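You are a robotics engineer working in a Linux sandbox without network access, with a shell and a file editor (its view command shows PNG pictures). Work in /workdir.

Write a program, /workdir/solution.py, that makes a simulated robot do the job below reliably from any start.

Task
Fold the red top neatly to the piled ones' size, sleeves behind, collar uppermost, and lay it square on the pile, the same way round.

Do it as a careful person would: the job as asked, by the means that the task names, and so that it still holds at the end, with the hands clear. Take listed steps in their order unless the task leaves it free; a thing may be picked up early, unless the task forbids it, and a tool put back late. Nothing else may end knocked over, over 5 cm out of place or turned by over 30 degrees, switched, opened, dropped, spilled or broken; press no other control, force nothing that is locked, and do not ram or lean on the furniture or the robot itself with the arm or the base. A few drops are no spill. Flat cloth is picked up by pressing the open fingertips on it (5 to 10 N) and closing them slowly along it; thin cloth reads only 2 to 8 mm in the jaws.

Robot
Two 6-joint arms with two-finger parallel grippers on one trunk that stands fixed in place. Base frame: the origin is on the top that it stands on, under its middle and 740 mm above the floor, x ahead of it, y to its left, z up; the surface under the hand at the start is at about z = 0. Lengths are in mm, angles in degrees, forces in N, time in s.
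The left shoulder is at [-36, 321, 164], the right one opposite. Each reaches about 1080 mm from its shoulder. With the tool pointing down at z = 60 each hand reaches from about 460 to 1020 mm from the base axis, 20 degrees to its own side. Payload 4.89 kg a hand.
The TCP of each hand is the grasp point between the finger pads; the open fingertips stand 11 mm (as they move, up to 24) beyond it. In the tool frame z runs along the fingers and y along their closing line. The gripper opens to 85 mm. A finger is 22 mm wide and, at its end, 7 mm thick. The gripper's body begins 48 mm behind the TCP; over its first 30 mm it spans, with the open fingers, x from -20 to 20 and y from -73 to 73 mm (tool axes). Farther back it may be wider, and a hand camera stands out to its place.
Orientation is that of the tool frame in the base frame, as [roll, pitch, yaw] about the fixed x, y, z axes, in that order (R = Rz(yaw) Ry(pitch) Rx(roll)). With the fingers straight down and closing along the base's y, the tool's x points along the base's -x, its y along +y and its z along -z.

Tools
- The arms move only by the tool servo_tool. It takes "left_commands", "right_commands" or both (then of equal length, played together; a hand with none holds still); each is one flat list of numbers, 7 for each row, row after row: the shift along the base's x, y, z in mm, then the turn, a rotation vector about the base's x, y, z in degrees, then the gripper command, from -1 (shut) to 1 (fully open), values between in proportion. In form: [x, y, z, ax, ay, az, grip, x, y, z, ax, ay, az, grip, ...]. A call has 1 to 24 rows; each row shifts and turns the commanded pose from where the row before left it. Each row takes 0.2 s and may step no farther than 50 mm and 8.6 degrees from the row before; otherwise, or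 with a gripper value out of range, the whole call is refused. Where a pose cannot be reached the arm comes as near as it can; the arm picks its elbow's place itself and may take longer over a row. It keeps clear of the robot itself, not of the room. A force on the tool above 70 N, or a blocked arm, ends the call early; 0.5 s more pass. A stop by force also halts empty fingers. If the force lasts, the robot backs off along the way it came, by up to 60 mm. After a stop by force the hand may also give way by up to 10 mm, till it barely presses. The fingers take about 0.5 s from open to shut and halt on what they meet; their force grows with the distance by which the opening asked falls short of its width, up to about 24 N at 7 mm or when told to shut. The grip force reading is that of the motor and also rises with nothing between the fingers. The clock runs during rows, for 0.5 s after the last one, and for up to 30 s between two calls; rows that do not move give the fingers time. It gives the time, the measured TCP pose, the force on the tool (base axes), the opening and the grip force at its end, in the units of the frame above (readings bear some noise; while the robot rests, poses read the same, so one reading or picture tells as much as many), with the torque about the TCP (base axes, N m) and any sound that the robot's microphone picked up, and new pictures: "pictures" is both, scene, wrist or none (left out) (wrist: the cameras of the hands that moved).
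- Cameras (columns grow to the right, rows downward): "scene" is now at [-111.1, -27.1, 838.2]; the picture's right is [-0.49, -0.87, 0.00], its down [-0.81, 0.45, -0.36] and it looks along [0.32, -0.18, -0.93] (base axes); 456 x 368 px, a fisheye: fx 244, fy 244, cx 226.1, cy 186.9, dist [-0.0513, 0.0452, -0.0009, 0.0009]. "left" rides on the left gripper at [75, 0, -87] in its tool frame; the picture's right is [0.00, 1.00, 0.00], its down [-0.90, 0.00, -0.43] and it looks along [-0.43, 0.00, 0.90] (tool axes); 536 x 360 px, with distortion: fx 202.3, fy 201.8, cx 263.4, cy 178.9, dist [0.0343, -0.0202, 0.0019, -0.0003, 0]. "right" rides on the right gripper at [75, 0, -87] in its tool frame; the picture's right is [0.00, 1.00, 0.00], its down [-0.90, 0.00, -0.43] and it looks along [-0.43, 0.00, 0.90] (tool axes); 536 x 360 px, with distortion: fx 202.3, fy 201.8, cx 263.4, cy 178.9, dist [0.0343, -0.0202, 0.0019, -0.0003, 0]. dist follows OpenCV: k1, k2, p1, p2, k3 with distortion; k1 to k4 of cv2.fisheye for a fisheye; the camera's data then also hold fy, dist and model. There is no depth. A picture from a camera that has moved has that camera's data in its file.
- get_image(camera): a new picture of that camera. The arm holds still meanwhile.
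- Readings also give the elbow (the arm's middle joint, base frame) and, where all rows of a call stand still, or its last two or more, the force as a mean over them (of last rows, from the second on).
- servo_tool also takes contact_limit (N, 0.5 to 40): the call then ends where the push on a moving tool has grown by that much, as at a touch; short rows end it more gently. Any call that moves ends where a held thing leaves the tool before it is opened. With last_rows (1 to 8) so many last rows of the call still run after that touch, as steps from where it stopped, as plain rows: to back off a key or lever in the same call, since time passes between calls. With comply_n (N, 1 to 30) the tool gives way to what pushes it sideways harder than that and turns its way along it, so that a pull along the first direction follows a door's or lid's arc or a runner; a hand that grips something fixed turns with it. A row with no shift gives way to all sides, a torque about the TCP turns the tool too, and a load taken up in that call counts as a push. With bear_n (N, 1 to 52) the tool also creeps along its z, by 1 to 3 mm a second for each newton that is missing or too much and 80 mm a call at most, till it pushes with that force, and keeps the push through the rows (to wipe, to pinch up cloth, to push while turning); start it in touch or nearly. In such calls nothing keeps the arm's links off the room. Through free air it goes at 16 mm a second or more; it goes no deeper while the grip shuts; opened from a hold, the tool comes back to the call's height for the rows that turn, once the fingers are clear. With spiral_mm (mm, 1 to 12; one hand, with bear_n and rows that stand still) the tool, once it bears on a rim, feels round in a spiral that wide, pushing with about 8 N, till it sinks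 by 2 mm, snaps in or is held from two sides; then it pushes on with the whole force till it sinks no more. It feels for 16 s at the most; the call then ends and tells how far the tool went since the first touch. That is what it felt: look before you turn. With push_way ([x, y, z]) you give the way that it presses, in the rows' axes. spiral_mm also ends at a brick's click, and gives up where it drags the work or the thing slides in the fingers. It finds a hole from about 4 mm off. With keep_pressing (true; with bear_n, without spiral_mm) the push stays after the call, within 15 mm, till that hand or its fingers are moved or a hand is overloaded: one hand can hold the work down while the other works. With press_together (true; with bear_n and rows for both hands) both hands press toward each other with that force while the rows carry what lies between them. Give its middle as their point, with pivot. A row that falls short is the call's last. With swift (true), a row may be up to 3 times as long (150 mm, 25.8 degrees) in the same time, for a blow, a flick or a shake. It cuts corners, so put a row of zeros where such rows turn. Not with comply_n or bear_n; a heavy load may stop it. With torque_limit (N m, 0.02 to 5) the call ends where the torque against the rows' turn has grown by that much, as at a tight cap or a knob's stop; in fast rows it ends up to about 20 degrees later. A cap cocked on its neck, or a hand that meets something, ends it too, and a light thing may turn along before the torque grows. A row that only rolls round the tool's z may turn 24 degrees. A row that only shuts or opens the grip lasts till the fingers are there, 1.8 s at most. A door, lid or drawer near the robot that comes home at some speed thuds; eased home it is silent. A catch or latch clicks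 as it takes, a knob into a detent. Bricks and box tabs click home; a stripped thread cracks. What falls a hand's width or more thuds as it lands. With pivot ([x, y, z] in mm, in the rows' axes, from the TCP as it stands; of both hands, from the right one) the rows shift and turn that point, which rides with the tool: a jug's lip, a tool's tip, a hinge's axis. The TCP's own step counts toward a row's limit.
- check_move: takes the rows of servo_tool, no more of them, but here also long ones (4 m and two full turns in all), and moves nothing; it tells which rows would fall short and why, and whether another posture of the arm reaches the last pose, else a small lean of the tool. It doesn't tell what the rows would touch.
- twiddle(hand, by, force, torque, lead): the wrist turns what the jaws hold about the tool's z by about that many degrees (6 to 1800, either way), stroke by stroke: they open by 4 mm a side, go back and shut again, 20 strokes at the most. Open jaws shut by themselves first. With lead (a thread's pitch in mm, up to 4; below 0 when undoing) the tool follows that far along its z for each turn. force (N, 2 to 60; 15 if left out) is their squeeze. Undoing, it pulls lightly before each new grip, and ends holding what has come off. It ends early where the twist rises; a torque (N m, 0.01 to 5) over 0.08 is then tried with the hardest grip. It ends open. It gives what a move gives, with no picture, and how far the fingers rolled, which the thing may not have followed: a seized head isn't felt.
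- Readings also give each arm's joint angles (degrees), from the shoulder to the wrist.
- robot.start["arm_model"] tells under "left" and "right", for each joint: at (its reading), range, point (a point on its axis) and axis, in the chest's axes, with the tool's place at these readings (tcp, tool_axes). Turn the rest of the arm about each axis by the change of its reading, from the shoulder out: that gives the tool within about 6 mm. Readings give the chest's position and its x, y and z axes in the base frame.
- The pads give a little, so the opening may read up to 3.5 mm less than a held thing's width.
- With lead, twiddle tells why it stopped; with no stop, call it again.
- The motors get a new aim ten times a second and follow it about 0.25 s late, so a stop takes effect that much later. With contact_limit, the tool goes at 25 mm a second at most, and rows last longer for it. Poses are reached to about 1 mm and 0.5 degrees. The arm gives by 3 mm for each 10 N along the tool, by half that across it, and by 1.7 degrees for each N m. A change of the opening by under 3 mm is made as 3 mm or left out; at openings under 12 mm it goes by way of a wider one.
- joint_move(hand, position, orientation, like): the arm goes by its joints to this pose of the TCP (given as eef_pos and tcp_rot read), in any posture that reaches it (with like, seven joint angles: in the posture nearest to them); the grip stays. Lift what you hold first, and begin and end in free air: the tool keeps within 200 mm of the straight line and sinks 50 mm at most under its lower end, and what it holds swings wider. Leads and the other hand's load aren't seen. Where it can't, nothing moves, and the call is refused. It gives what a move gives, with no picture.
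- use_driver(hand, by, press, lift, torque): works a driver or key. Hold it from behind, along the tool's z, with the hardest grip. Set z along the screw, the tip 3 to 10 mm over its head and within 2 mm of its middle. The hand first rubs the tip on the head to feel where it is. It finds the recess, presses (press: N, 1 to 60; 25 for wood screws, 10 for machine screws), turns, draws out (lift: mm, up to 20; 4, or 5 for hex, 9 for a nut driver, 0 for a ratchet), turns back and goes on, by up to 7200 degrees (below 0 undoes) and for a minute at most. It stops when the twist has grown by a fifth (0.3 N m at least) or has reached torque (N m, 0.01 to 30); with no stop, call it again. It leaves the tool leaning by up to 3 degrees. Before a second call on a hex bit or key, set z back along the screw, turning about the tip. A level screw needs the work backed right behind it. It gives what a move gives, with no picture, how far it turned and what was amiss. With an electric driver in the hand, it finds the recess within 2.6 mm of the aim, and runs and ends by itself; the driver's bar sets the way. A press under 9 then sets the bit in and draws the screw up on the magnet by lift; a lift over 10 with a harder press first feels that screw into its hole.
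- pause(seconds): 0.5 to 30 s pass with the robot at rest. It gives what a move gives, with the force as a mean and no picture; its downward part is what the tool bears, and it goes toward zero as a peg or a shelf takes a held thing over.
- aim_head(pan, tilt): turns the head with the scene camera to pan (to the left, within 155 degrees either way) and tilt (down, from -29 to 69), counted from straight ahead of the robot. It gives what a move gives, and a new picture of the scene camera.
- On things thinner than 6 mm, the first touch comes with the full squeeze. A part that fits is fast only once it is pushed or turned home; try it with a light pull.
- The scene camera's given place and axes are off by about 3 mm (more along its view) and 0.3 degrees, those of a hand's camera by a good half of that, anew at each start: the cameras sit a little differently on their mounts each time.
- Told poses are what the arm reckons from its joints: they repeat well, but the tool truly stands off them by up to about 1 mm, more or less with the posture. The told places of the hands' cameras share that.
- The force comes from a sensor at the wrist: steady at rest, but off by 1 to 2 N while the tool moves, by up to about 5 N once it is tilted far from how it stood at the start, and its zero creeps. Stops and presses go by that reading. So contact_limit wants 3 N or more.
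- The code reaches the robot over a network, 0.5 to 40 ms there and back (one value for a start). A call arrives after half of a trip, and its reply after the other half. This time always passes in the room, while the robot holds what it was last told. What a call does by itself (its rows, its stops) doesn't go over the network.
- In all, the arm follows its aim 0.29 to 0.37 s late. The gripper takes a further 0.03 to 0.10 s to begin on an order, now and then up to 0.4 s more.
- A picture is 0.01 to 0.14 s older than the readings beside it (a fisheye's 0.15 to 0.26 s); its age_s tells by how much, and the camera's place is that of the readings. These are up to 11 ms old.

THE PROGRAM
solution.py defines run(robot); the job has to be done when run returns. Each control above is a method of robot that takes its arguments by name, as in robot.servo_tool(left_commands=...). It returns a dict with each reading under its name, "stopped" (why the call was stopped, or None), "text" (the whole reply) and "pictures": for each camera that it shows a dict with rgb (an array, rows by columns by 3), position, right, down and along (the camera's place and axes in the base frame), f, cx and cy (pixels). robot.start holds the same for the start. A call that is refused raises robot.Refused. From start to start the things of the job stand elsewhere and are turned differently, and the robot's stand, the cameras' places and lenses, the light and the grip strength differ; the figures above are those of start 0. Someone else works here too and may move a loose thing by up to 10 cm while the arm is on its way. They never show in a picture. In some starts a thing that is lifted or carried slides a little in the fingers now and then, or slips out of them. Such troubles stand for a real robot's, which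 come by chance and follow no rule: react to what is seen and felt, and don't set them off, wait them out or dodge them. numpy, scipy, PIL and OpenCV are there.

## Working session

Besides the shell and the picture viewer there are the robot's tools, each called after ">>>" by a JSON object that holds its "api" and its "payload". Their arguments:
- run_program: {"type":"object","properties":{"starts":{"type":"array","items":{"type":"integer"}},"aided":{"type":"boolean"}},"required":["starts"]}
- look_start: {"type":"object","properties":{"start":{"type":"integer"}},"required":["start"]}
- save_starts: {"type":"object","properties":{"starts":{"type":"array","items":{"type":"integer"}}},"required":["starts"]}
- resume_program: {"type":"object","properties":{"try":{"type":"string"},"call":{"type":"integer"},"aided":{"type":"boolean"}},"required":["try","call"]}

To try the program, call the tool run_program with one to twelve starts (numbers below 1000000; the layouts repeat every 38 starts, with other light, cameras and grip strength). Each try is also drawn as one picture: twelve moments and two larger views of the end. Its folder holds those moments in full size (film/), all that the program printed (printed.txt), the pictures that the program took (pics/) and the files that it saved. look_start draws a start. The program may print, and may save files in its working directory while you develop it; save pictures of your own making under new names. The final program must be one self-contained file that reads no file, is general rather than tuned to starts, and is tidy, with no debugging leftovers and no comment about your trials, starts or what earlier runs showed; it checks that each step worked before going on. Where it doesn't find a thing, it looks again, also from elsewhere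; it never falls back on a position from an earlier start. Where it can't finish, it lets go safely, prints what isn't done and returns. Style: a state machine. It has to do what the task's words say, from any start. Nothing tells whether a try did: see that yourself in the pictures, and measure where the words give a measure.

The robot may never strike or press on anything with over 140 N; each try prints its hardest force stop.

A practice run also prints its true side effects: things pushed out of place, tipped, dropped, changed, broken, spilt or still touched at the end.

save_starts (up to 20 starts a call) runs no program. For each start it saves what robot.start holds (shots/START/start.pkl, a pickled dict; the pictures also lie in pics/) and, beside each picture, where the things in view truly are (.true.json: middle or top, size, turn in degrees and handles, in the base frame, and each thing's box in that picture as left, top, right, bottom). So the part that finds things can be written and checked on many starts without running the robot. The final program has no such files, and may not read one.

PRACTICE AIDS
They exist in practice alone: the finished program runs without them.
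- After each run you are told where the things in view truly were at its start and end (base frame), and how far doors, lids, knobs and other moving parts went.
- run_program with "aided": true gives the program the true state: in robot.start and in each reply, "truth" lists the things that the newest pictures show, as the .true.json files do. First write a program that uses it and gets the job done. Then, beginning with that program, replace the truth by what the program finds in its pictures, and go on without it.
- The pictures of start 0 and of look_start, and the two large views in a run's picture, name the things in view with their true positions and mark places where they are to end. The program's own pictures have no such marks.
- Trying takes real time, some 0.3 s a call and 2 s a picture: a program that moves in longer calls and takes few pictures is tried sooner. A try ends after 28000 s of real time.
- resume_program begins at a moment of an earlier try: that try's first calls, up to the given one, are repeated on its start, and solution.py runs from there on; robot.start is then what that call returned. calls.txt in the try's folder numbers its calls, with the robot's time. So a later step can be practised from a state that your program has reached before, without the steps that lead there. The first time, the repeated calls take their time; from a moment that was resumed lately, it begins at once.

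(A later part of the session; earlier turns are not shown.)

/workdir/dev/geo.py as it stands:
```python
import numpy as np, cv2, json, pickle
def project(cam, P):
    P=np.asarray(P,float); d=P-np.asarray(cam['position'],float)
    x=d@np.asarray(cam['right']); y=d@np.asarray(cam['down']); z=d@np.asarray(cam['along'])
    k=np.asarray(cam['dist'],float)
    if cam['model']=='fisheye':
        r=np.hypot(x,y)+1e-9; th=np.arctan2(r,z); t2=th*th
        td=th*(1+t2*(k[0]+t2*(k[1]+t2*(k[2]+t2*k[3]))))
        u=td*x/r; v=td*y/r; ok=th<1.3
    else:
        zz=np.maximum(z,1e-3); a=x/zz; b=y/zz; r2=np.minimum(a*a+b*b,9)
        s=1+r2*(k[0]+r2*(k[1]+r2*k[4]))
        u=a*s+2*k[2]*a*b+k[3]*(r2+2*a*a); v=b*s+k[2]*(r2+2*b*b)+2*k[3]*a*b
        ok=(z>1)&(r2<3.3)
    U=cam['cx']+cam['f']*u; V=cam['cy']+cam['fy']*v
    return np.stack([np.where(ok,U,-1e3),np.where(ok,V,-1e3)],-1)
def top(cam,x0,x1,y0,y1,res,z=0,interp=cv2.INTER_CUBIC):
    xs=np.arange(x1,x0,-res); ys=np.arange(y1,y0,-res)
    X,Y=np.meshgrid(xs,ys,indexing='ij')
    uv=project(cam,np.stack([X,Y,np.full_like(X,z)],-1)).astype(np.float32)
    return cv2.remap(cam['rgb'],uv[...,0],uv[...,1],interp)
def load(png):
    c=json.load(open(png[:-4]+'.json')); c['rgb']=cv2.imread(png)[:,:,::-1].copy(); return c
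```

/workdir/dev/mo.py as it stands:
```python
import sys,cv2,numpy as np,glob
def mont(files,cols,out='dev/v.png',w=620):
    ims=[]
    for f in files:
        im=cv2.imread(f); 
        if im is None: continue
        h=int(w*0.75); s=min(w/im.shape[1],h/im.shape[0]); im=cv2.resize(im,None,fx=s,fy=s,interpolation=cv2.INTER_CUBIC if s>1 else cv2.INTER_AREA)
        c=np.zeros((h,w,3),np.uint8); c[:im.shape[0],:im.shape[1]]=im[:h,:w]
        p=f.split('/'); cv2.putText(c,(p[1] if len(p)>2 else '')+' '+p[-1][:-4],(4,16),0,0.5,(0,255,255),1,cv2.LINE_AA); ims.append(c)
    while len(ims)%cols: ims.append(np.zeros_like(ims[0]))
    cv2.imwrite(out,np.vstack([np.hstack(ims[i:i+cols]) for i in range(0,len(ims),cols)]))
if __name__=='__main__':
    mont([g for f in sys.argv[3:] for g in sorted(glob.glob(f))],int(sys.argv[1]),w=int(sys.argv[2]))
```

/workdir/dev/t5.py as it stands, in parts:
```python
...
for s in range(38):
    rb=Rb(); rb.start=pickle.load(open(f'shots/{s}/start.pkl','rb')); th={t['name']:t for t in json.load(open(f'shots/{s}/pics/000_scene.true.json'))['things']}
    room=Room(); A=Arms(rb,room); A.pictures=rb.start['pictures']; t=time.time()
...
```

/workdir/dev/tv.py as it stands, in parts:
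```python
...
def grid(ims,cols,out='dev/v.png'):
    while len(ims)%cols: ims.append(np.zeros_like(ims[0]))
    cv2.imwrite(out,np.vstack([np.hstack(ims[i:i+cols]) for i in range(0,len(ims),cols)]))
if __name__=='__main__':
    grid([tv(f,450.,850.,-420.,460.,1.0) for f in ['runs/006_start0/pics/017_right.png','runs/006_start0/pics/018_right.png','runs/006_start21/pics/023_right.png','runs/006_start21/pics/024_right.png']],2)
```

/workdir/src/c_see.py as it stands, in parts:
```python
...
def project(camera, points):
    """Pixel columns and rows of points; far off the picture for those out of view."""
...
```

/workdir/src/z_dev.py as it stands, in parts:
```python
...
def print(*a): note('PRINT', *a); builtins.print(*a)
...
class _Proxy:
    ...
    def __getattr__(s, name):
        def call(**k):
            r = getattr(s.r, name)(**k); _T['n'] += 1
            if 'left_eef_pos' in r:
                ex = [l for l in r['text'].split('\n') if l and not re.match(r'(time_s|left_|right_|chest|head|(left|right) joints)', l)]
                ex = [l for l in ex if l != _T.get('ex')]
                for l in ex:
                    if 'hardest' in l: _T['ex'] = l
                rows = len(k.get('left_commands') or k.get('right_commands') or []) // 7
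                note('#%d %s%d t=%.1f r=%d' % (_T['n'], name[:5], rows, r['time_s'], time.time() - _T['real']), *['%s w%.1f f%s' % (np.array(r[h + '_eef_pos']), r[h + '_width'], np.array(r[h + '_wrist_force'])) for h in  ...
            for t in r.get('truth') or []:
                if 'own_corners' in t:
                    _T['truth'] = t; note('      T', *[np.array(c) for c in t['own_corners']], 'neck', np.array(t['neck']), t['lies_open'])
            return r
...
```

>>> {"api": "run_program", "payload": {"starts": [1,2,3,6,10,14,16,21,26,28,33,17], "aided": true}}

```text
start 1: the program ran to its end; ended at 115 s after 58 calls; force stops 0; side effects: thermal top is still touched; picture: runs/013_start1/film.png
truly, at the start (base frame, mm): red thermal top middle [305.0, -30.0, 27.0], its own corners (two of the hem, then the upper outer ends) [[400.0, -45.0, 2.0], [171.0, -29.0, 4.0], [259.0, -5.0, 1.0], [321.0, -23.0, 1.0]], the middle of its top edge [242.0, -95.0, 2.0], 16% lying open; folded blue thermal top middle [568.0, -310.0, 39.0], turned 118.0 degrees; folded green thermal top middle [574.0, -319.0, 13.0], turned 115.0 degrees
truly, at the end (base frame, mm): red thermal top middle [305.0, 194.0, 84.0], its own corners (two of the hem, then the upper outer ends) [[230.0, 354.0, 371.0], [423.0, -58.0, 12.0], [428.0, 153.0, 1.0], [274.0, 316.0, 92.0]], the middle of its top edge [311.0, 173.0, 21.0], 26% lying open; folded blue thermal top middle [568.0, -310.0, 39.0], turned 118.0 degrees; folded green thermal top middle [574.0, -319.0, 13.0], turned 115.0 degrees
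Not done: no cuff was found

start 2: the program ran to its end; ended at 114 s after 56 calls; force stops 0; side effects: thermal top is still touched; picture: runs/013_start2/film.png
truly, at the start (base frame, mm): red thermal top middle [295.0, 11.0, 27.0], its own corners (two of the hem, then the upper outer ends) [[382.0, -30.0, 2.0], [167.0, 51.0, 4.0], [258.0, 49.0, 1.0], [312.0, 14.0, 1.0]], the middle of its top edge [216.0, -32.0, 2.0], 16% lying open; folded blue thermal top middle [490.0, -193.0, 39.0], turned 113.0 degrees; folded green thermal top middle [495.0, -203.0, 13.0], turned 110.0 degrees
truly, at the end (base frame, mm): red thermal top middle [288.0, 263.0, 102.0], its own corners (two of the hem, then the upper outer ends) [[286.0, 393.0, 176.0], [282.0, -56.0, 6.0], [248.0, 212.0, 1.0], [341.0, 340.0, 230.0]], the middle of its top edge [278.0, 266.0, 92.0], 25% lying open; folded blue thermal top middle [490.0, -193.0, 39.0], turned 113.0 degrees; folded green thermal top middle [495.0, -203.0, 13.0], turned 110.0 degrees; star knob middle [-113.0, 113.0, 12.0], turned 135.0 degrees
Not done: no cuff was found

start 3: the program ran to its end; ended at 40 s after 20 calls; force stops 0; side effects: thermal top is still touched; picture: runs/013_start3/film.png
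truly, at the start (base frame, mm): red thermal top middle [220.0, -11.0, 27.0], its own corners (two of the hem, then the upper outer ends) [[277.0, -89.0, 2.0], [126.0, 83.0, 4.0], [205.0, 39.0, 1.0], [237.0, -17.0, 1.0]], the middle of its top edge [130.0, -13.0, 2.0], 16% lying open; folded blue thermal top middle [461.0, -234.0, 39.0], turned 108.0 degrees; folded green thermal top middle [464.0, -245.0, 13.0], turned 106.0 degrees
truly, at the end (base frame, mm): red thermal top middle [230.0, -244.0, 118.0], its own corners (two of the hem, then the upper outer ends) [[156.0, -153.0, 451.0], [268.0, -360.0, 24.0], [353.0, -275.0, 1.0], [203.0, -133.0, 188.0]], the middle of its top edge [250.0, -148.0, 23.0], 24% lying open; folded blue thermal top middle [461.0, -234.0, 39.0], turned 108.0 degrees; folded green thermal top middle [464.0, -245.0, 13.0], turned 106.0 degrees
EXC

start 6: the program ran to its end; ended at 115 s after 58 calls; force stops 0; side effects: thermal top is still touched; picture: runs/013_start6/film.png
truly, at the start (base frame, mm): red thermal top middle [261.0, -74.0, 27.0], its own corners (two of the hem, then the upper outer ends) [[330.0, -142.0, 2.0], [154.0, 5.0, 4.0], [239.0, -27.0, 1.0], [279.0, -77.0, 1.0]], the middle of its top edge [173.0, -89.0, 2.0], 16% lying open; folded blue thermal top middle [511.0, -262.0, 39.0], turned 156.0 degrees; folded green thermal top middle [536.0, -258.0, 13.0], turned 153.0 degrees
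truly, at the end (base frame, mm): red thermal top middle [284.0, 222.0, 57.0], its own corners (two of the hem, then the upper outer ends) [[242.0, 313.0, 2.0], [412.0, -111.0, 2.0], [407.0, 169.0, 1.0], [235.0, 351.0, 167.0]], the middle of its top edge [309.0, 307.0, 23.0], 34% lying open; folded blue thermal top middle [511.0, -262.0, 39.0], turned 156.0 degrees; folded green thermal top middle [536.0, -258.0, 13.0], turned 153.0 degrees; brush stand middle [-71.0, 269.0, 66.0], turned 135.0 degrees; star knob middle [-78.0, 78.0, 12.0], turned 135.0 degrees
Not done: no cuff was found

start 10: the program ran to its end; ended at 64 s after 24 calls; force stops 0; side effects: thermal top is still touched; picture: runs/013_start10/film.png
truly, at the start (base frame, mm): red thermal top middle [299.0, -50.0, 27.0], its own corners (two of the hem, then the upper outer ends) [[386.0, -93.0, 2.0], [172.0, -9.0, 4.0], [263.0, -13.0, 1.0], [317.0, -48.0, 1.0]], the middle of its top edge [220.0, -93.0, 2.0], 16% lying open; folded blue thermal top middle [569.0, -301.0, 39.0], turned 160.0 degrees; folded green thermal top middle [593.0, -297.0, 13.0], turned 158.0 degrees
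truly, at the end (base frame, mm): red thermal top middle [252.0, 15.0, 25.0], its own corners (two of the hem, then the upper outer ends) [[216.0, 225.0, 2.0], [422.0, 155.0, -63.0], [385.0, 57.0, 1.0], [115.0, 69.0, 1.0]], the middle of its top edge [265.0, 71.0, 2.0], 50% lying open; folded blue thermal top middle [569.0, -301.0, 39.0], turned 160.0 degrees; folded green thermal top middle [593.0, -297.0, 13.0], turned 158.0 degrees; star knob middle [-113.0, 42.0, 12.0], turned 135.0 degrees; dust guard middle [-192.0, 105.0, 46.0], turned 135.0 degrees
Not done: a move was stopped: stopped in row 19 (left hand): the arm was blocked (arm near the other arm); the commanded pose is now the measured one

start 14: the program ran to its end; ended at 106 s after 54 calls; force stops 0; side effects: thermal top is still touched; picture: runs/013_start14/film.png
truly, at the start (base frame, mm): red thermal top middle [182.0, -59.0, 27.0], its own corners (two of the hem, then the upper outer ends) [[235.0, -140.0, 2.0], [94.0, 41.0, 4.0], [170.0, -8.0, 1.0], [199.0, -66.0, 1.0]], the middle of its top edge [92.0, -55.0, 2.0], 16% lying open; folded blue thermal top middle [433.0, -285.0, 39.0], turned 138.0 degrees; folded green thermal top middle [452.0, -285.0, 13.0], turned 135.0 degrees
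truly, at the end (base frame, mm): red thermal top middle [387.0, 519.0, 174.0], its own corners (two of the hem, then the upper outer ends) [[385.0, 520.0, 469.0], [438.0, 614.0, -222.0], [355.0, 567.0, 24.0], [343.0, 452.0, 334.0]], the middle of its top edge [329.0, 468.0, 160.0], 10% lying open
Not done: the cloth slipped out of the fingers

start 16: the program ran to its end; ended at 117 s after 58 calls; force stops 0; side effects: thermal top is still touched; picture: runs/013_start16/film.png
truly, at the start (base frame, mm): red thermal top middle [289.0, 29.0, 27.0], its own corners (two of the hem, then the upper outer ends) [[384.0, 13.0, 2.0], [155.0, 32.0, 4.0], [243.0, 55.0, 1.0], [305.0, 36.0, 1.0]], the middle of its top edge [225.0, -35.0, 2.0], 16% lying open; folded blue thermal top middle [482.0, -193.0, 39.0], turned 141.0 degrees; folded green thermal top middle [504.0, -191.0, 13.0], turned 138.0 degrees
truly, at the end (base frame, mm): red thermal top middle [262.0, 252.0, 35.0], its own corners (two of the hem, then the upper outer ends) [[223.0, 198.0, 4.0], [405.0, 6.0, 2.0], [240.0, 140.0, 6.0], [167.0, 357.0, 16.0]], the middle of its top edge [222.0, 283.0, 15.0], 25% lying open; folded blue thermal top middle [465.0, -180.0, 39.0], turned 142.0 degrees; folded green thermal top middle [503.0, -190.0, 13.0], turned 138.0 degrees; brush stand middle [-106.0, 304.0, 66.0], turned 135.0 degrees
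Not done: no cuff was found

start 21: the program ran to its end; ended at 138 s after 59 calls; force stops 0; side effects: none; picture: runs/013_start21/film.png
truly, at the start (base frame, mm): red thermal top middle [193.0, -160.0, 27.0], its own corners (two of the hem, then the upper outer ends) [[141.0, -79.0, 2.0], [282.0, -260.0, 4.0], [205.0, -211.0, 1.0], [177.0, -153.0, 1.0]], the middle of its top edge [283.0, -164.0, 2.0], 16% lying open; dust guard middle [412.0, -560.0, 46.0], turned -90.0 degrees; star knob middle [400.0, -460.0, 12.0], turned -90.0 degrees; clamp disc middle [400.0, -660.0, 6.0], turned -90.0 degrees; brush stand middle [260.0, -590.0, 66.0], turned -90.0 degrees; leaflet middle [688.0, -750.0, 133.0], turned -90.0 degrees; folded blue thermal top middle [251.0, 195.0, 39.0], turned -82.0 degrees
truly, at the end (base frame, mm): red thermal top middle [270.0, -194.0, 11.0], its own corners (two of the hem, then the upper outer ends) [[566.0, -234.0, 16.0], [420.0, -373.0, 8.0], [140.0, -194.0, 30.0], [304.0, -242.0, 1.0]], the middle of its top edge [144.0, -235.0, 2.0], 50% lying open; star knob middle [400.0, -458.0, 12.0], turned -98.0 degrees; dust guard middle [412.0, -560.0, 46.0], turned -90.0 degrees

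start 26: the program ran to its end; ended at 77 s after 34 calls; force stops 0; side effects: none; picture: runs/013_start26/film.png
truly, at the start (base frame, mm): red thermal top middle [297.0, 8.0, 27.0], its own corners (two of the hem, then the upper outer ends) [[392.0, -8.0, 2.0], [163.0, 12.0, 4.0], [251.0, 34.0, 1.0], [313.0, 16.0, 1.0]], the middle of its top edge [233.0, -55.0, 2.0], 16% lying open; folded blue thermal top middle [509.0, -155.0, 39.0], turned 113.0 degrees; folded green thermal top middle [514.0, -165.0, 13.0], turned 111.0 degrees
truly, at the end (base frame, mm): red thermal top middle [325.0, 31.0, 12.0], its own corners (two of the hem, then the upper outer ends) [[533.0, 50.0, 4.0], [262.0, -234.0, 3.0], [210.0, -95.0, 5.0], [424.0, 84.0, 1.0]], the middle of its top edge [355.0, -38.0, 2.0], 49% lying open; folded blue thermal top middle [509.0, -155.0, 39.0], turned 113.0 degrees; folded green thermal top middle [514.0, -165.0, 13.0], turned 111.0 degrees

start 28: the program ran to its end; ended at 102 s after 42 calls; force stops 0; side effects: none; picture: runs/013_start28/film.png
truly, at the start (base frame, mm): red thermal top middle [193.0, 11.0, 27.0], its own corners (two of the hem, then the upper outer ends) [[250.0, -66.0, 2.0], [99.0, 106.0, 4.0], [178.0, 62.0, 1.0], [210.0, 6.0, 1.0]], the middle of its top edge [103.0, 10.0, 2.0], 16% lying open; folded blue thermal top middle [443.0, -219.0, 39.0], turned 153.0 degrees; folded green thermal top middle [468.0, -215.0, 13.0], turned 151.0 degrees
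truly, at the end (base frame, mm): red thermal top middle [240.0, -1.0, 10.0], its own corners (two of the hem, then the upper outer ends) [[202.0, 259.0, 7.0], [385.0, 210.0, -15.0], [376.0, 31.0, 4.0], [123.0, 57.0, 3.0]], the middle of its top edge [247.0, 65.0, 6.0], 58% lying open; folded blue thermal top middle [443.0, -219.0, 39.0], turned 153.0 degrees; folded green thermal top middle [468.0, -215.0, 13.0], turned 151.0 degrees

start 33: the program ran to its end; ended at 27 s after 13 calls; force stops 0; side effects: thermal top is still touched; picture: runs/013_start33/film.png
truly, at the start (base frame, mm): red thermal top middle [269.0, -44.0, 27.0], its own corners (two of the hem, then the upper outer ends) [[331.0, -118.0, 2.0], [170.0, 45.0, 4.0], [251.0, 5.0, 1.0], [286.0, -49.0, 1.0]], the middle of its top edge [180.0, -51.0, 2.0], 16% lying open; folded blue thermal top middle [540.0, -259.0, 39.0], turned 131.0 degrees; folded green thermal top middle [551.0, -266.0, 13.0], turned 128.0 degrees
truly, at the end (base frame, mm): red thermal top middle [805.0, -617.0, 202.0], its own corners (two of the hem, then the upper outer ends) [[707.0, -635.0, -130.0], [780.0, -561.0, 477.0], [863.0, -615.0, 336.0], [797.0, -586.0, 46.0]], the middle of its top edge [865.0, -604.0, 184.0], 10% lying open
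Not done: the cloth slipped out of the fingers

start 17: the program ran to its end; ended at 118 s after 56 calls; force stops 0; side effects: thermal top is still touched; picture: runs/013_start17/film.png
truly, at the start (base frame, mm): red thermal top middle [295.0, 36.0, 27.0], its own corners (two of the hem, then the upper outer ends) [[365.0, -31.0, 2.0], [187.0, 115.0, 4.0], [273.0, 84.0, 1.0], [313.0, 33.0, 1.0]], the middle of its top edge [207.0, 20.0, 2.0], 16% lying open; folded blue thermal top middle [497.0, -258.0, 39.0], turned 172.0 degrees; folded green thermal top middle [514.0, -257.0, 13.0], turned 169.0 degrees
truly, at the end (base frame, mm): red thermal top middle [307.0, 191.0, 86.0], its own corners (two of the hem, then the upper outer ends) [[291.0, 390.0, 258.0], [330.0, -89.0, 10.0], [260.0, 82.0, 1.0], [243.0, 330.0, 146.0]], the middle of its top edge [228.0, 235.0, 13.0], 31% lying open; folded blue thermal top middle [497.0, -258.0, 39.0], turned 172.0 degrees; folded green thermal top middle [514.0, -257.0, 13.0], turned 169.0 degrees
Not done: no cuff was found
```

```bash
cd /workdir; for s in 1 2 6 16 17 14 10 21 26 28; do echo -n "$s: "; grep -E "^(hang|tip|taut|hem)" runs/013_start$s/log.txt | sed -E 's/tip \[[^]]*\] [-0-9.]+ span/span/; s/Frame\(origin=//' | cut -c1-70 | tr '\n' ' '; echo; done; tail -5 runs/013_start3/log.txt; sed -n '/STATE take_heap/,$p' runs/013_start2/log.txt | head -42 | cut -c1-150; tail -5 runs/013_start33/log.txt | cut -c1-250; tail -1 runs/013_start21/calls.txt; grep "^#" runs/013_start21/log.txt | tail -1
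```

```text
1: hang None hang None span 536.6 hang None hang 640.0 span 625.9 hang None hang None span 592.4 hang None hang 640.0 span 615.6 hang None hang None span 478.0 hang None hang 640.0 span 584.6 
2: hang None hang None span 463.8 hang 600.8 span 568.6 hang None hang None span 482.7 hang None hang 582.1 span 502.5 hang None hang None span 561.8 hang 514.5 span 506.9 
6: hang None hang 640.0 span 529.9 hang None hang 623.5 span 659.3 hang None hang None span 537.2 hang None hang None span 534.3 hang None hang None span 531.5 hang None hang None span 558.0 
16: hang None hang None span 447.6 hang None hang 570.8 span 604.1 hang None hang None span 507.2 hang None hang 640.0 span 571.9 hang None hang None span 510.8 hang None hang 420.8 span 453.6 
17: hang None hang 640.0 span 544.0 hang 721.6 span 615.0 hang None hang None span 527.8 hang None hang 465.5 span 533.8 hang None hang 603.1 span 588.3 hang 578.7 span 586.5 
14: hang 654.9 span 546.7 hang 791.6 span 655.6 hang 703.3 span 647.5 hang 655.6 span 575.2 hang None hang 596.2 span 556.1 hang 870.0 span 1025.5 
10: hang 860.0 span 668.9 taut stopped in row 15 (right hand): the force on the tool changed by  hem (([408., -45.]), heading=208.12930216899377), (278.66805183940465) 
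21: hang 801.1 span 613.1 hang 706.1 span 654.2 hang 647.2 span 643.3 hang 771.6 span 662.9 hang 870.0 span 696.0 taut stopped in row 13 (right hand): the force on the tool changed by  hem (([521.,  24.]), heading=149.00565355414298), (266.7453860489143), 
26: hang None hang 640.0 span 538.0 hang 812.1 span 701.9 taut None 900.0 hem (([330.,   3.]), heading=181.0796778727864), (279.1367436338741),  
28: hang 654.7 span 553.8 hang 784.0 span 662.3 hang 757.2 span 699.2 taut stopped in row 13 (left hand): the force on the tool changed by a hem (([272.,  36.]), heading=178.3695503324922), (266.16255001721345), 
    state = state()
  File "solution.py", line 993, in hand_over
    holder = next(hand for hand in HANDS if hand in arms.holding and arms.here[hand].point[2] < 50)
StopIteration

STATE take_heap
#5 servo3 t=10.5 r=20 [450. 470. 340.] w85.1 f[0. 0. 0.] [ 450. -470.  340.] w85.1 f[-1. -0. -0.]
      T [382. -30.   2.] [167.  51.   4.] [258.  49.   1.] [312.  14.   1.] neck [216. -32.   2.] 0.2
#6 servo6 t=12.7 r=29 [450. 470. 340.] w85.1 f[0. 1. 1.] [191.  41.  66.] w60.4 f[-0.  0. -0.]
      T [382. -30.   2.] [167.  51.   4.] [258.  49.   1.] [312.  14.   1.] neck [216. -32.   2.] 0.2
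#7 servo4 t=15.3 r=99 [450. 470. 340.] w85.1 f[1. 0. 1.] [193.  43.  30.] w9.1 f[ 2.  0. 11.]
      T [381. -30.   2.] [180.  58.   5.] [248.  48.   1.] [312.  14.   1.] neck [213. -35.   2.] 0.2
STATE hand_over
place trail right Frame(origin=([260., 160.]), heading=np.int64(-75)) 4
#8 servo10 t=18.3 r=204 [450. 470. 340.] w85.1 f[0. 0. 0.] [246. 185. 887.] w8.7 f[-1.  1. -1.]
      T [289. 156. 184.] [232. 214. 892.] [308. 219. 777.] [279. 278. 460.] neck [335. 215. 607.] 0.1
#9 servo3 t=19.6 r=232 [450. 470. 340.] w85.1 f[0. 0. 0.] [246. 185. 888.] w8.7 f[-1.  1. -0.]
      T [313. 170. 184.] [232. 214. 892.] [301. 225. 773.] [231. 232. 453.] neck [310. 233. 601.] 0.1
hang None
#10 servo5 t=21.4 r=266 [450. 470. 340.] w85.1 f[0. 0. 1.] [249. 195. 666.] w8.7 f[-0.  0. -1.]
      T [284. 119.   2.] [232. 220. 653.] [297. 211. 547.] [209. 210. 232.] neck [297. 223. 376.] 0.1
hang None
#11 servo13 t=24.8 r=343 [450. 470. 340.] w85.1 f[0. 0. 1.] [ 363. -204.  205.] w8.4 f[-0.  0. -0.]
      T [291. 116.   2.] [ 343. -193.  180.] [ 404. -191.  105.] [238.  54.  25.] neck [363. -54.  21.] 0.3
tip [263. 186.] -93.6 span 463.8
#12 servo5 t=27.3 r=389 [263. 186.  63.] w63.5 f[-0.  0.  1.] [ 363. -205.  204.] w8.4 f[ 0.  1. -0.]
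      T [291. 116.   2.] [ 343. -193.  180.] [ 404. -192.  105.] [238.  54.  25.] neck [363. -54.  21.] 0.3
#13 servo4 t=29.5 r=439 [264. 185.  27.] w7.2 f[1. 0. 7.] [ 363. -204.  204.] w8.4 f[-0.  1. -0.]
      T [307. 129.   5.] [ 343. -193.  180.] [ 404. -191.  105.] [240.  56.  23.] neck [364. -54.  21.] 0.3
STATE hand_over
place trail left Frame(origin=([280.,   0.]), heading=np.int64(90)) 3
#14 servo3 t=31.0 r=480 [263. 186. 244.] w7.2 f[0. 0. 0.] [ 363. -204.  204.] w8.4 f[-0.  1. -0.]
      T [305. 154. 182.] [ 343. -193.  180.] [ 401. -183.  109.] [246.  73. 136.] neck [362. -30.  79.] 0.2
#15 servo1 t=32.6 r=513 [263. 186. 245.] w7.2 f[0. 0. 0.] [ 363. -206.  205.] w60.4 f[-0.  1.  0.]
      T [303. 154. 182.] [ 258. -208.    2.] [ 375. -145.   24.] [237.  93. 120.] neck [352.   8.  36.] 0.3
#16 servo4 t=34.3 r=536 [263. 186. 245.] w7.2 f[ 0.  0. -0.] [ 450. -471.  349.] w60.4 f[-0.  0. -0.]
      T [303. 154. 181.] [ 258. -208.    2.] [ 375. -145.   24.] [237.  93. 120.] neck [352.   8.  36.] 0.3
#17 servo7 t=36.6 r=586 [273. -30. 891.] w7.2 f[-2.  1. -5.] [ 450. -470.  348.] w60.4 f[-1.  0. -1.]
      T [314. -57. 849.] [ 324. -109.  175.] [260. -59. 422.] [234. -42. 727.] neck [191. -94. 572.] 0.1
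#18 servo3 t=37.9 r=607 [274. -30. 891.] w7.2 f[-2.  0. -6.] [ 450. -470.  348.] w60.4 f[-0.  0. -0.]
      T [315. -57. 850.] [347. -99. 176.] [270. -25. 424.] [223. -48. 727.] neck [211. -90. 568.] 0.1
hang 600.8
#19 servo14 t=41.6 r=661 [281. 382. 355.] w7.2 f[ 0. -1. -0.] [ 450. -470.  348.] w60.4 f[-0.  0. -0.]
      T [319. 376. 290.] [249.  -7.   4.] [275. 125.   1.] [267. 366. 162.] neck [287. 285.  11.] 0.2
tip [313. -58.] 108.9 span 568.6
#20 servo8 t=44.2 r=691 [281. 382. 355.] w7.2 f[-0. -0. -0.] [313. -59.  64.] w63.1 f[ 1. -0.  0.]
      T [318. 377. 290.] [249.  -7.   4.] [275. 125.   1.] [267. 366. 162.] neck [287. 285.  11.] 0.2
STATE stretch
place hem Frame(origin=([400., -20.]), heading=(210.0)) 0
#13 servo6 t=26.9 r=374 [102. 603. 505.] w0.0 f[ 0. -0.  0.] [ 781. -589.  504.] w4.9 f[-0.  0. -0.]
      T [ 709. -633. -129.] [ 780. -561.  477.] [ 865. -616.  336.] [ 800. -586.   45.] neck [ 869. -605.  185.] 0.1
PRINT Not done: the cloth slipped out of the fingers
59 137.9 s servo_tool
#59 servo6 t=137.9 r=1377 [449. 471. 354.] w23.8 f[-0.  0. -1.] [ 376. -206.  310.] w85.3 f[0. 0. 1.]
```

```bash
cd /workdir; grep -v "^      T" runs/013_start3/log.txt | tail -14 | head -7| cut -c1-260; echo; for s in 10 26 28 21; do sed -n '/STATE stretch/,$p' runs/013_start$s/log.txt | grep -v "^      T" | cut -c1-190 | head -$([ $s = 10 ] && echo 22 || echo 4) | tail -n +2; done; python3 dev/mo.py 4 480 'runs/013_start*/s01_hem.png' 'runs/013_start*/s0?_strip.png'
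```

```text
#19 servo7 t=38.9 r=591 [ 162. -155.  472.] w4.7 f[ 0. -0. -1.] [ 336. -414.   76.] w62.8 f[0. 1. 0.] right hand out of reach, approached as far as the arm can: row 7 (row 7: the arm would meet the other arm; short by 10.0 mm and 1.0 degrees)
#20 servo4 t=39.7 r=600 [ 163. -155.  471.] w4.7 f[-0. -0. -1.] [ 336. -414.   76.] w62.8 f[-0.  1. -0.] right hand out of reach, approached as far as the arm can: row 1 (row 1: the arm would meet the other arm; short by 35.0 mm and 0.0 degrees)
ASTRAY right 49 Way(point=([ 334., -411.,    1.]), yaw=(124.74885543462743), lean=([ 6., -8.]), width=0, speed=48, rows=1, standoff=0.0)
STATE hand_over
Traceback (most recent call last):
  File "solution.py", line 1186, in run
    try: Job(_Proxy(robot)).run()

place hem Frame(origin=([400., -20.]), heading=(210.0)) 0
#13 servo10 t=30.7 r=358 [276. 294. 504.] w4.1 f[ 0. -0. -1.] [ 611. -285.  504.] w4.1 f[-0.  0. -1.]
#14 servo15 t=35.7 r=437 [226. 380. 503.] w4.1 f[ 2. -3. -0.] [ 661. -372.  504.] w4.1 f[-2.  3. -0.] stopped in row 15 (right hand): the force on the tool changed by as much as was asked; t
ASTRAY left 17 Way(point=([218., 395., 480.]), yaw=(-60.00000000000003), lean=([0., 0.]), width=0.0, speed=8, rows=1, standoff=0.0)
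ASTRAY right 15 Way(point=([ 668., -385.,  480.]), yaw=(120.0), lean=([0., 0.]), width=0.0, speed=8, rows=1, standoff=0.0)
taut stopped in row 15 (right hand): the force on the tool changed by as much as was asked; the commanded pose now lies on the row's line, as far along as the tool got 867.9
#15 servo8 t=38.1 r=475 [107. 293. 241.] w4.1 f[ 1. -3. -1.] [ 534. -433.  240.] w4.1 f[-1.  2. -0.]
#16 servo7 t=41.1 r=520 [160.  33.  66.] w4.1 f[0. 0. 0.] [ 329. -256.   64.] w4.1 f[ 0. -0.  0.]
#17 servo4 t=42.8 r=536 [159.  33. 155.] w54.7 f[ 0. -0. -0.] [ 332. -255.  154.] w54.7 f[ 0.  0. -1.]
STATE take_hem
#18 servo5 t=45.0 r=542 [450. 471. 350.] w54.7 f[-0.  0. -0.] [374. -33. 310.] w85.3 f[-0. -0. -0.]
hem (Frame(origin=([408., -45.]), heading=208.12930216899377), (278.66805183940465), (0.15056863303401327))
  ahead 8 21
#19 servo5 t=47.4 r=545 [342.  55.  68.] w45.9 f[0. 0. 0.] [ 454. -153.   68.] w45.2 f[ 0.  0. -0.]
#20 servo4 t=49.6 r=562 [342.  54.  27.] w2.4 f[-0. -1.  4.] [ 455. -153.   26.] w2.4 f[-1. -0.  5.]
#21 servo10 t=52.4 r=603 [145. 193. 624.] w2.4 f[ 1.  0. -1.] [375. 154. 624.] w2.4 f[-1. -1. -1.]
STATE check_face
#22 servo10 t=55.2 r=631 [118. -15. 315.] w2.4 f[ 0.  0. -0.] [351. -49. 314.] w2.4 f[-0.  0. -0.]
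STATE lay_strip
#23 servo15 t=59.1 r=667 [176. 198. 645.] w2.4 f[ 2. -1. -1.] [350. 166. 643.] w2.4 f[-3. -1. -0.]
#24 servo21 t=63.5 r=703 [ 127. -171.  162.] w2.4 f[ 3.  0. -0.] [ 310. -196.  160.] w2.4 f[-2.  1. -0.] left hand out of reach, approached as far as the arm can: row 19 (row 19: the arm wou
place hem Frame(origin=([320.,   0.]), heading=(180.0)) 1
#22 servo9 t=44.8 r=576 [371. 354. 506.] w4.8 f[-1. -0. -0.] [ 376. -348.  505.] w6.4 f[0. 0. 1.]
#23 servo13 t=49.4 r=628 [371. 453. 506.] w4.8 f[-1. -3. -0.] [ 377. -446.  505.] w6.4 f[0. 2. 0.]
place hem Frame(origin=([300.,  20.]), heading=(180.0)) 1
#29 servo8 t=61.5 r=821 [352. 366. 504.] w4.8 f[ 0. -0. -1.] [ 351. -333.  506.] w6.0 f[-0.  1.  0.]
#30 servo13 t=66.6 r=902 [352. 465. 505.] w4.8 f[-0. -4. -1.] [ 351. -431.  505.] w6.0 f[-0.  5.  0.] stopped in row 13 (left hand): the force on the tool changed by as much as was asked; th
place hem Frame(origin=([560.,  20.]), heading=(150.0)) 0
#45 servo10 t=97.0 r=1083 [768. 297. 505.] w4.7 f[ 0. -0. -1.] [ 429. -308.  505.] w7.2 f[0. 0. 0.]
#46 servo13 t=101.8 r=1125 [815. 379. 505.] w4.7 f[-1. -2. -1.] [ 381. -391.  504.] w7.2 f[2. 3. 0.] stopped in row 13 (right hand): the force on the tool changed by as much as was asked; th
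```

View /workdir/dev/v.png

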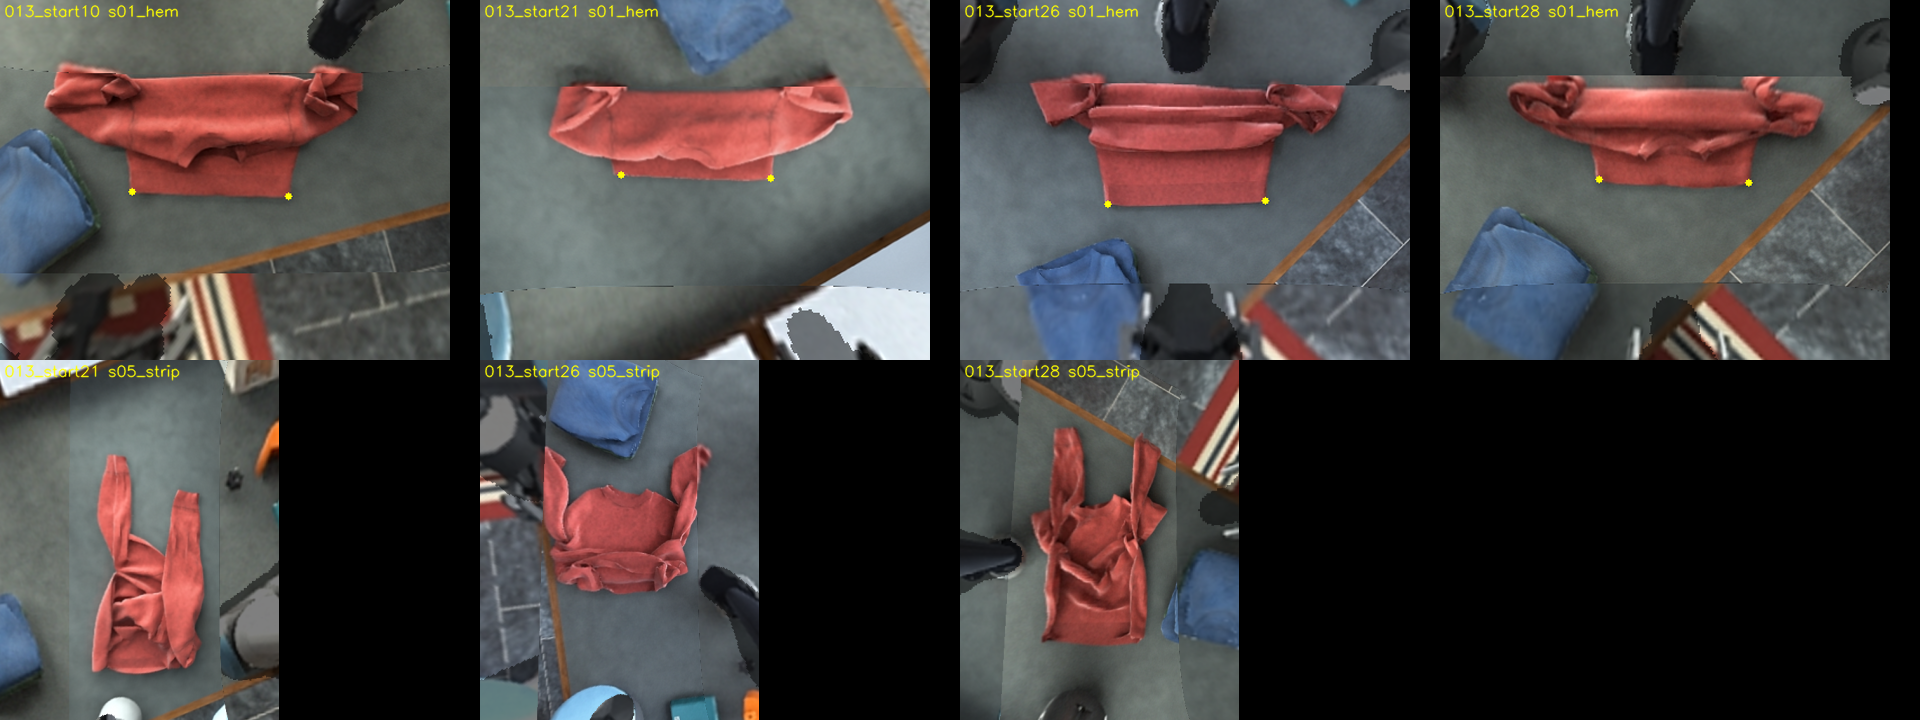

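```bash
cd /workdir; for s in 26 28; do sed -n '/STATE take_hem/,$p' runs/013_start$s/log.txt | cut -c1-210 | tail -n +7; done; ls runs/013_start28/pics | grep png | tail -12 | tr '\n' ' '; python3 dev/mo.py 4 480 'runs/013_start28/s0[234]*.png' 'runs/013_start28/pics/038_scene.png' 'runs/013_start26/s0[234]*.png' 'runs/013_start26/pics/030_scene.png'  'runs/013_start21/s0[234]*.png' 'runs/013_start21/pics/055_scene.png'
```

```text
      T [146. 173.  49.] [ 135. -194.   20.] [ 193. -161.    1.] [191. 156.   1.] neck [209. -10.   2.] 0.5
#29 servo4 t=64.5 r=733 [316. 123.  26.] w3.1 f[-2. -0.  6.] [ 320. -113.   27.] w2.8 f[-0. -0.  4.]
      T [146. 173.  49.] [ 135. -194.   20.] [ 193. -161.    1.] [191. 155.   1.] neck [210. -10.   2.] 0.5
#30 servo10 t=67.3 r=769 [520. -22. 624.] w3.1 f[-0.  0.  0.] [ 344. -178.  624.] w2.8 f[-1.  0. -2.]
      T [614.  15. 132.] [ 269. -188.  132.] [ 322. -195.  272.] [525.  -4. 274.] neck [ 439. -121.  226.] 0.1
STATE check_face
#31 servo10 t=70.0 r=793 [400. 141. 315.] w3.1 f[-0. -0.  0.] [224. -11. 314.] w2.8 f[-0.  0.  0.]
      T [540.  45.   4.] [ 261. -233.    4.] [212. -97.   4.] [424.  84.   1.] neck [355. -37.   2.] 0.3
  plan 2211 -99 9.4 room right 1 6 [177.  36. 237.] [ 41. -46.] [ 26. -10. 125.  89. 148. 154.]
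#32 servo24 t=72.3 r=813 [360. 193. 250.] w3.1 f[-1. -0.  0.] [183.  30. 248.] w2.8 f[-1.  1. -0.] right hand out of reach, approached as far as the arm can: row 7 (row 7: joint 6 at its end (1 is at the should
      T [534.  49.   4.] [ 261. -233.    3.] [211. -96.   4.] [424.  84.   1.] neck [355. -38.   2.] 0.4
ASTRAY left 280 Way(point=([234., 352.,  25.]), yaw=(37.49999999999996), lean=([ 15., -13.]), width=0.0, speed=40, rows=0, standoff=0.0)
ASTRAY right 304 Way(point=([ 46., 208.,  25.]), yaw=(-142.5), lean=([-19.,   6.]), width=0.0, speed=40, rows=0, standoff=0.0)
  plan 706 -28 -28.4 room right 3 5 [172.  43. 258.] [ 28. -33.] [ 35. -14. 120. 101. 133. 175.]
#33 servo5 t=74.0 r=827 [360. 193. 320.] w24.1 f[-1.  0. -0.] [188.  33. 328.] w23.5 f[-1.  0.  0.]
      T [533.  50.   4.] [ 262. -234.    3.] [210. -95.   5.] [424.  84.   1.] neck [355. -38.   2.] 0.5
STATE inspect
#34 servo9 t=76.7 r=832 [450. 470. 354.] w24.1 f[-0. -1.  0.] [288.  27. 311.] w85.1 f[-0. -0.  0.]
      T [533.  50.   4.] [ 262. -234.    3.] [210. -95.   5.] [424.  84.   1.] neck [355. -38.   2.] 0.5
      T [101. 181.   3.] [  94. -171.   18.] [ 202. -129.    2.] [187. 194.   1.] neck [225.  34.   6.] 0.4
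#36 servo4 t=83.0 r=1040 [264. 148.  26.] w4.1 f[-1. -0.  2.] [258. -74.  27.] w3.6 f[-1.  0.  5.]
      T [103. 180.   2.] [  95. -169.   15.] [ 215. -128.    2.] [201. 194.   1.] neck [243.  35.   6.] 0.4
#37 servo10 t=85.9 r=1077 [176. 213. 624.] w3.6 f[-0. -0. -1.] [388. 146. 624.] w3.6 f[-1.  1. -0.]
      T [131. 259. 128.] [399. 116. 129.] [390. 130. 271.] [151. 191. 271.] neck [291. 191. 225.] 0.1
STATE check_face
#38 servo10 t=88.8 r=1101 [122.  10. 315.] w3.6 f[-0.  0.  1.] [337. -52. 315.] w3.6 f[0. 0. 0.]
      T [142. 256.   4.] [431. 152. -85.] [364.   7.   1.] [134.  55.   1.] neck [264.  97.   3.] 0.3
STATE lay_strip
#39 servo15 t=92.7 r=1135 [200. 216. 645.] w3.6 f[ 2. -1. -1.] [371. 160. 643.] w3.2 f[-4.  2.  1.]
      T [218. 253. 147.] [319. 232. 149.] [418. 188. 298.] [169. 236. 297.] neck [280. 144. 255.] 0.1
#40 servo21 t=97.2 r=1173 [  98. -166.  139.] w3.6 f[ 3. -1.  0.] [ 276. -219.  133.] w3.2 f[-3.  2. -0.] left hand out of reach, approached as far as the arm can: row 18 (row 18: the arm would meet the other a
      T [203. 259.   7.] [385. 211. -16.] [376.  31.   4.] [123.  57.   3.] neck [247.  65.   6.] 0.5
ASTRAY left 130 Way(point=([  73., -257.,   25.]), yaw=(-190.0), lean=([0., 0.]), width=0.0, speed=40, rows=0, standoff=0.0)
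ASTRAY right 120 Way(point=([ 247., -303.,   25.]), yaw=(160.0), lean=([15.,  0.]), width=0.0, speed=40, rows=0, standoff=0.0)
#41 servo4 t=98.8 r=1186 [  97. -165.  208.] w23.6 f[-0.  0.  0.] [ 278. -217.  206.] w24.0 f[ 0. -0. -1.]
      T [202. 259.   7.] [385. 211. -15.] [376.  31.   4.] [123.  57.   3.] neck [247.  65.   6.] 0.6
STATE inspect
#42 servo9 t=101.8 r=1195 [448. 471. 353.] w23.6 f[-1. -0.  0.] [313. -14. 306.] w85.2 f[-0. -0. -1.]
      T [202. 259.   7.] [385. 210. -15.] [376.  31.   4.] [123.  57.   3.] neck [247.  65.   6.] 0.6
043_left.png 043_right.png 043_scene.png 044_left.png 044_right.png 044_scene.png 045_left.png 045_right.png 045_scene.png 049_left.png 049_right.png 049_scene.png 
```

View /workdir/dev/v.png

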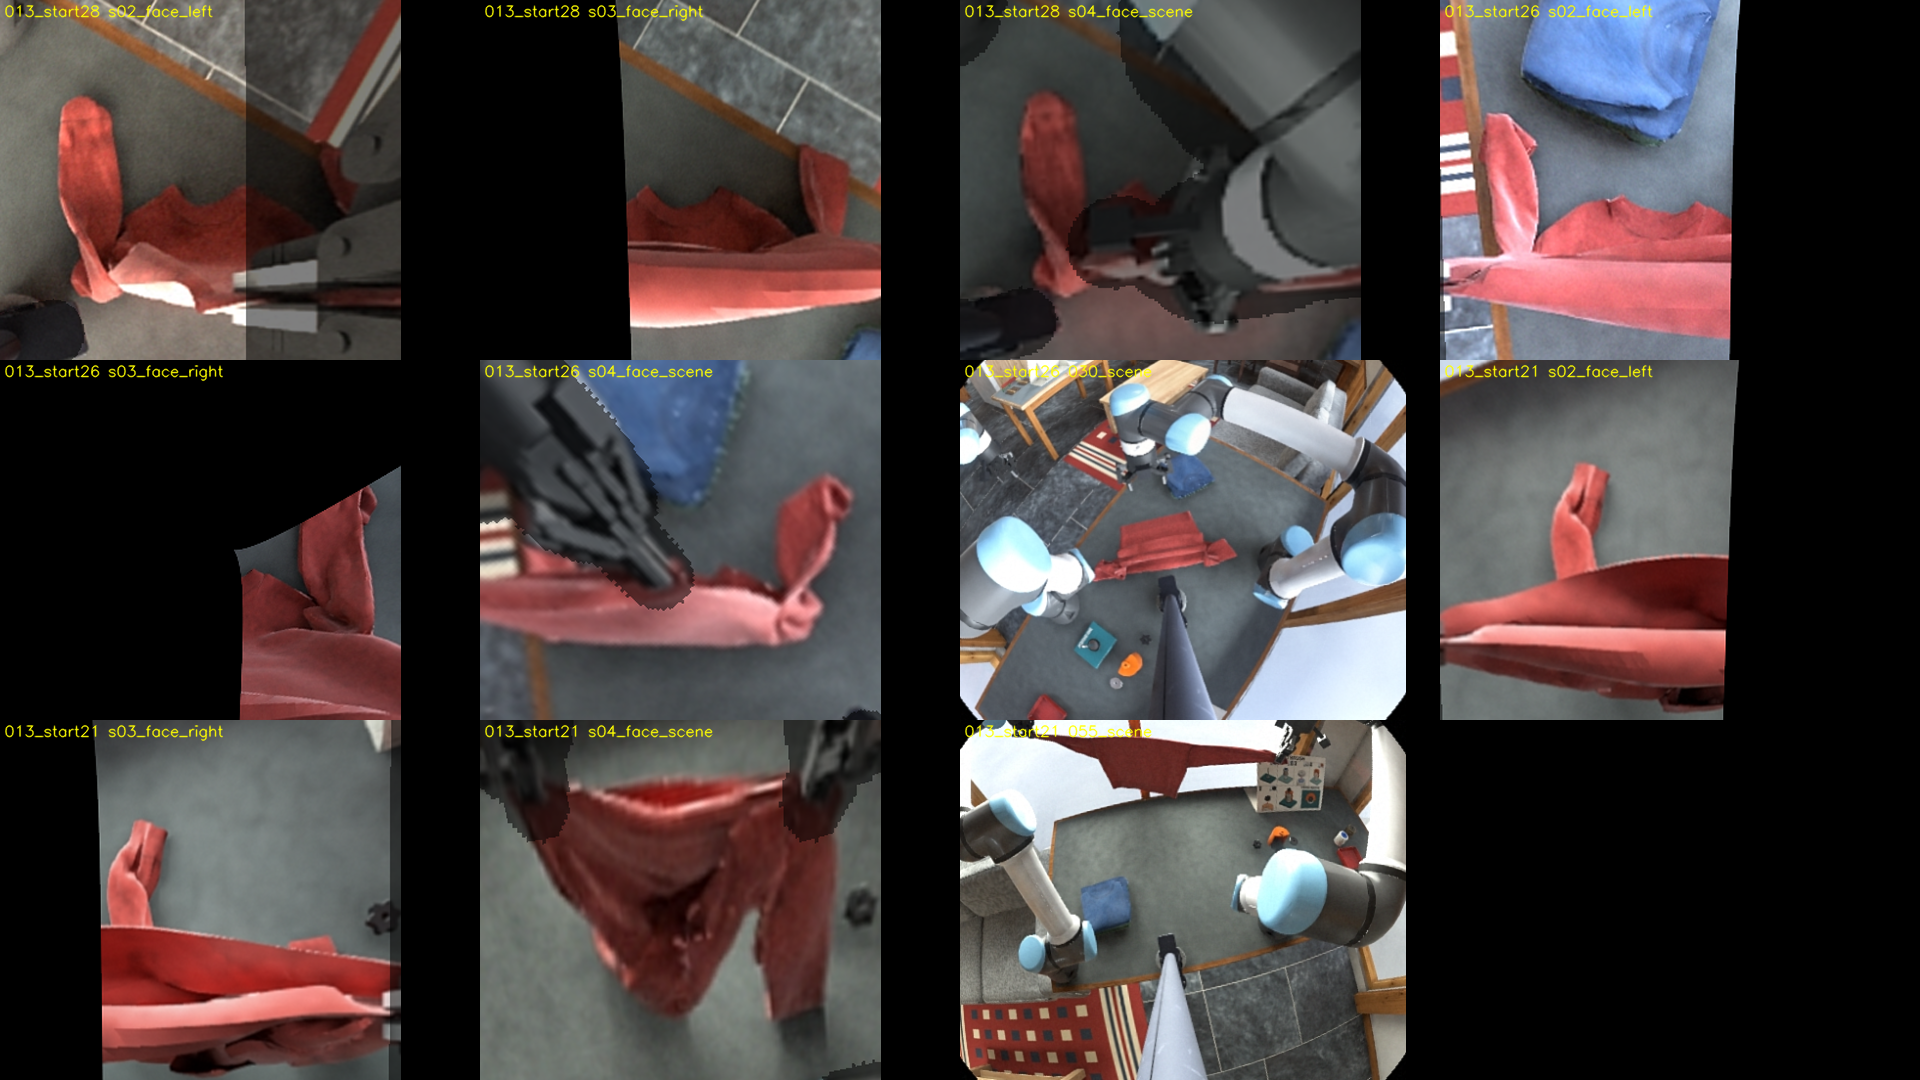

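```bash
cd /workdir; cat > dev/t2.py <<'E'
import sys,glob,json; sys.path.insert(0,'dev')
from tv import *
def crop(f,c,ang,w,h,res,z):
    cam=load(f); a=np.radians(ang); d=np.array([np.cos(a),np.sin(a)]); n=np.array([-d[1],d[0]])
    A,C=np.meshgrid(np.arange(h/2,-h/2,-res),np.arange(w/2,-w/2,-res),indexing='ij'); P=np.array(c)+A[...,None]*d+C[...,None]*n
    uv=project(cam,np.dstack([P,A*0+z])).astype(np.float32); im=cv2.remap(cam['rgb'],uv[...,0],uv[...,1],cv2.INTER_CUBIC)[:,:,::-1].astype(float)
    im=np.clip(im*170/np.percentile(im.max(-1),70),0,255).astype(np.uint8).copy(); cv2.putText(im,f.split('/')[1][4:]+' '+f.split('/')[-1][:-4],(4,14),0,.45,(0,255,255)); return im
if __name__=='__main__':
    ims=[]
    for s,snap,ang in ((10,'s01_hem',28),(21,'s01_hem',-30),(28,'s01_hem',0),(26,'s05_strip',-52),(28,'s05_strip',75)):
        t=json.loads(str(np.load(f'runs/013_start{s}/{snap}.npz')['truth'])); c=np.array(t['own_corners']); 
        fs=sorted(glob.glob(f'runs/013_start{s}/pics/*right.png')); f=fs[-1] if 'strip' in snap else fs[-(4 if s==26 else 5)]
        if s==10: f=fs[-4]
        v=c[3,:2]-c[2,:2]; d=np.array([np.cos(np.radians(ang)),np.sin(np.radians(ang))]); print(s,snap,f,'cross',np.sign(d[0]*v[1]-d[1]*v[0]))
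        ims.append(crop(f,t['neck'][:2],ang,260,200,.7,4))
    for s in (1,2,3,6,21):
        b=[t for t in json.load(open(f'shots/{s}/pics/000_scene.true.json'))['things'] if 'blue' in t['name']][0]
        f=sorted(glob.glob(f'runs/013_start{s}/pics/*right.png'))[1]
        ims.append(cv2.resize(crop(f,b['centre'][:2],b['yaw']+90,260,260,.7,50),ims[0].shape[1::-1]))
    grid(ims,5)
E
python3 dev/t2.py
```

```text
10 s01_hem runs/013_start10/pics/020_right.png cross 1.0
21 s01_hem runs/013_start21/pics/060_right.png cross 1.0
28 s01_hem runs/013_start28/pics/039_right.png cross 1.0
26 s05_strip runs/013_start26/pics/038_right.png cross 1.0
28 s05_strip runs/013_start28/pics/049_right.png cross 1.0
```

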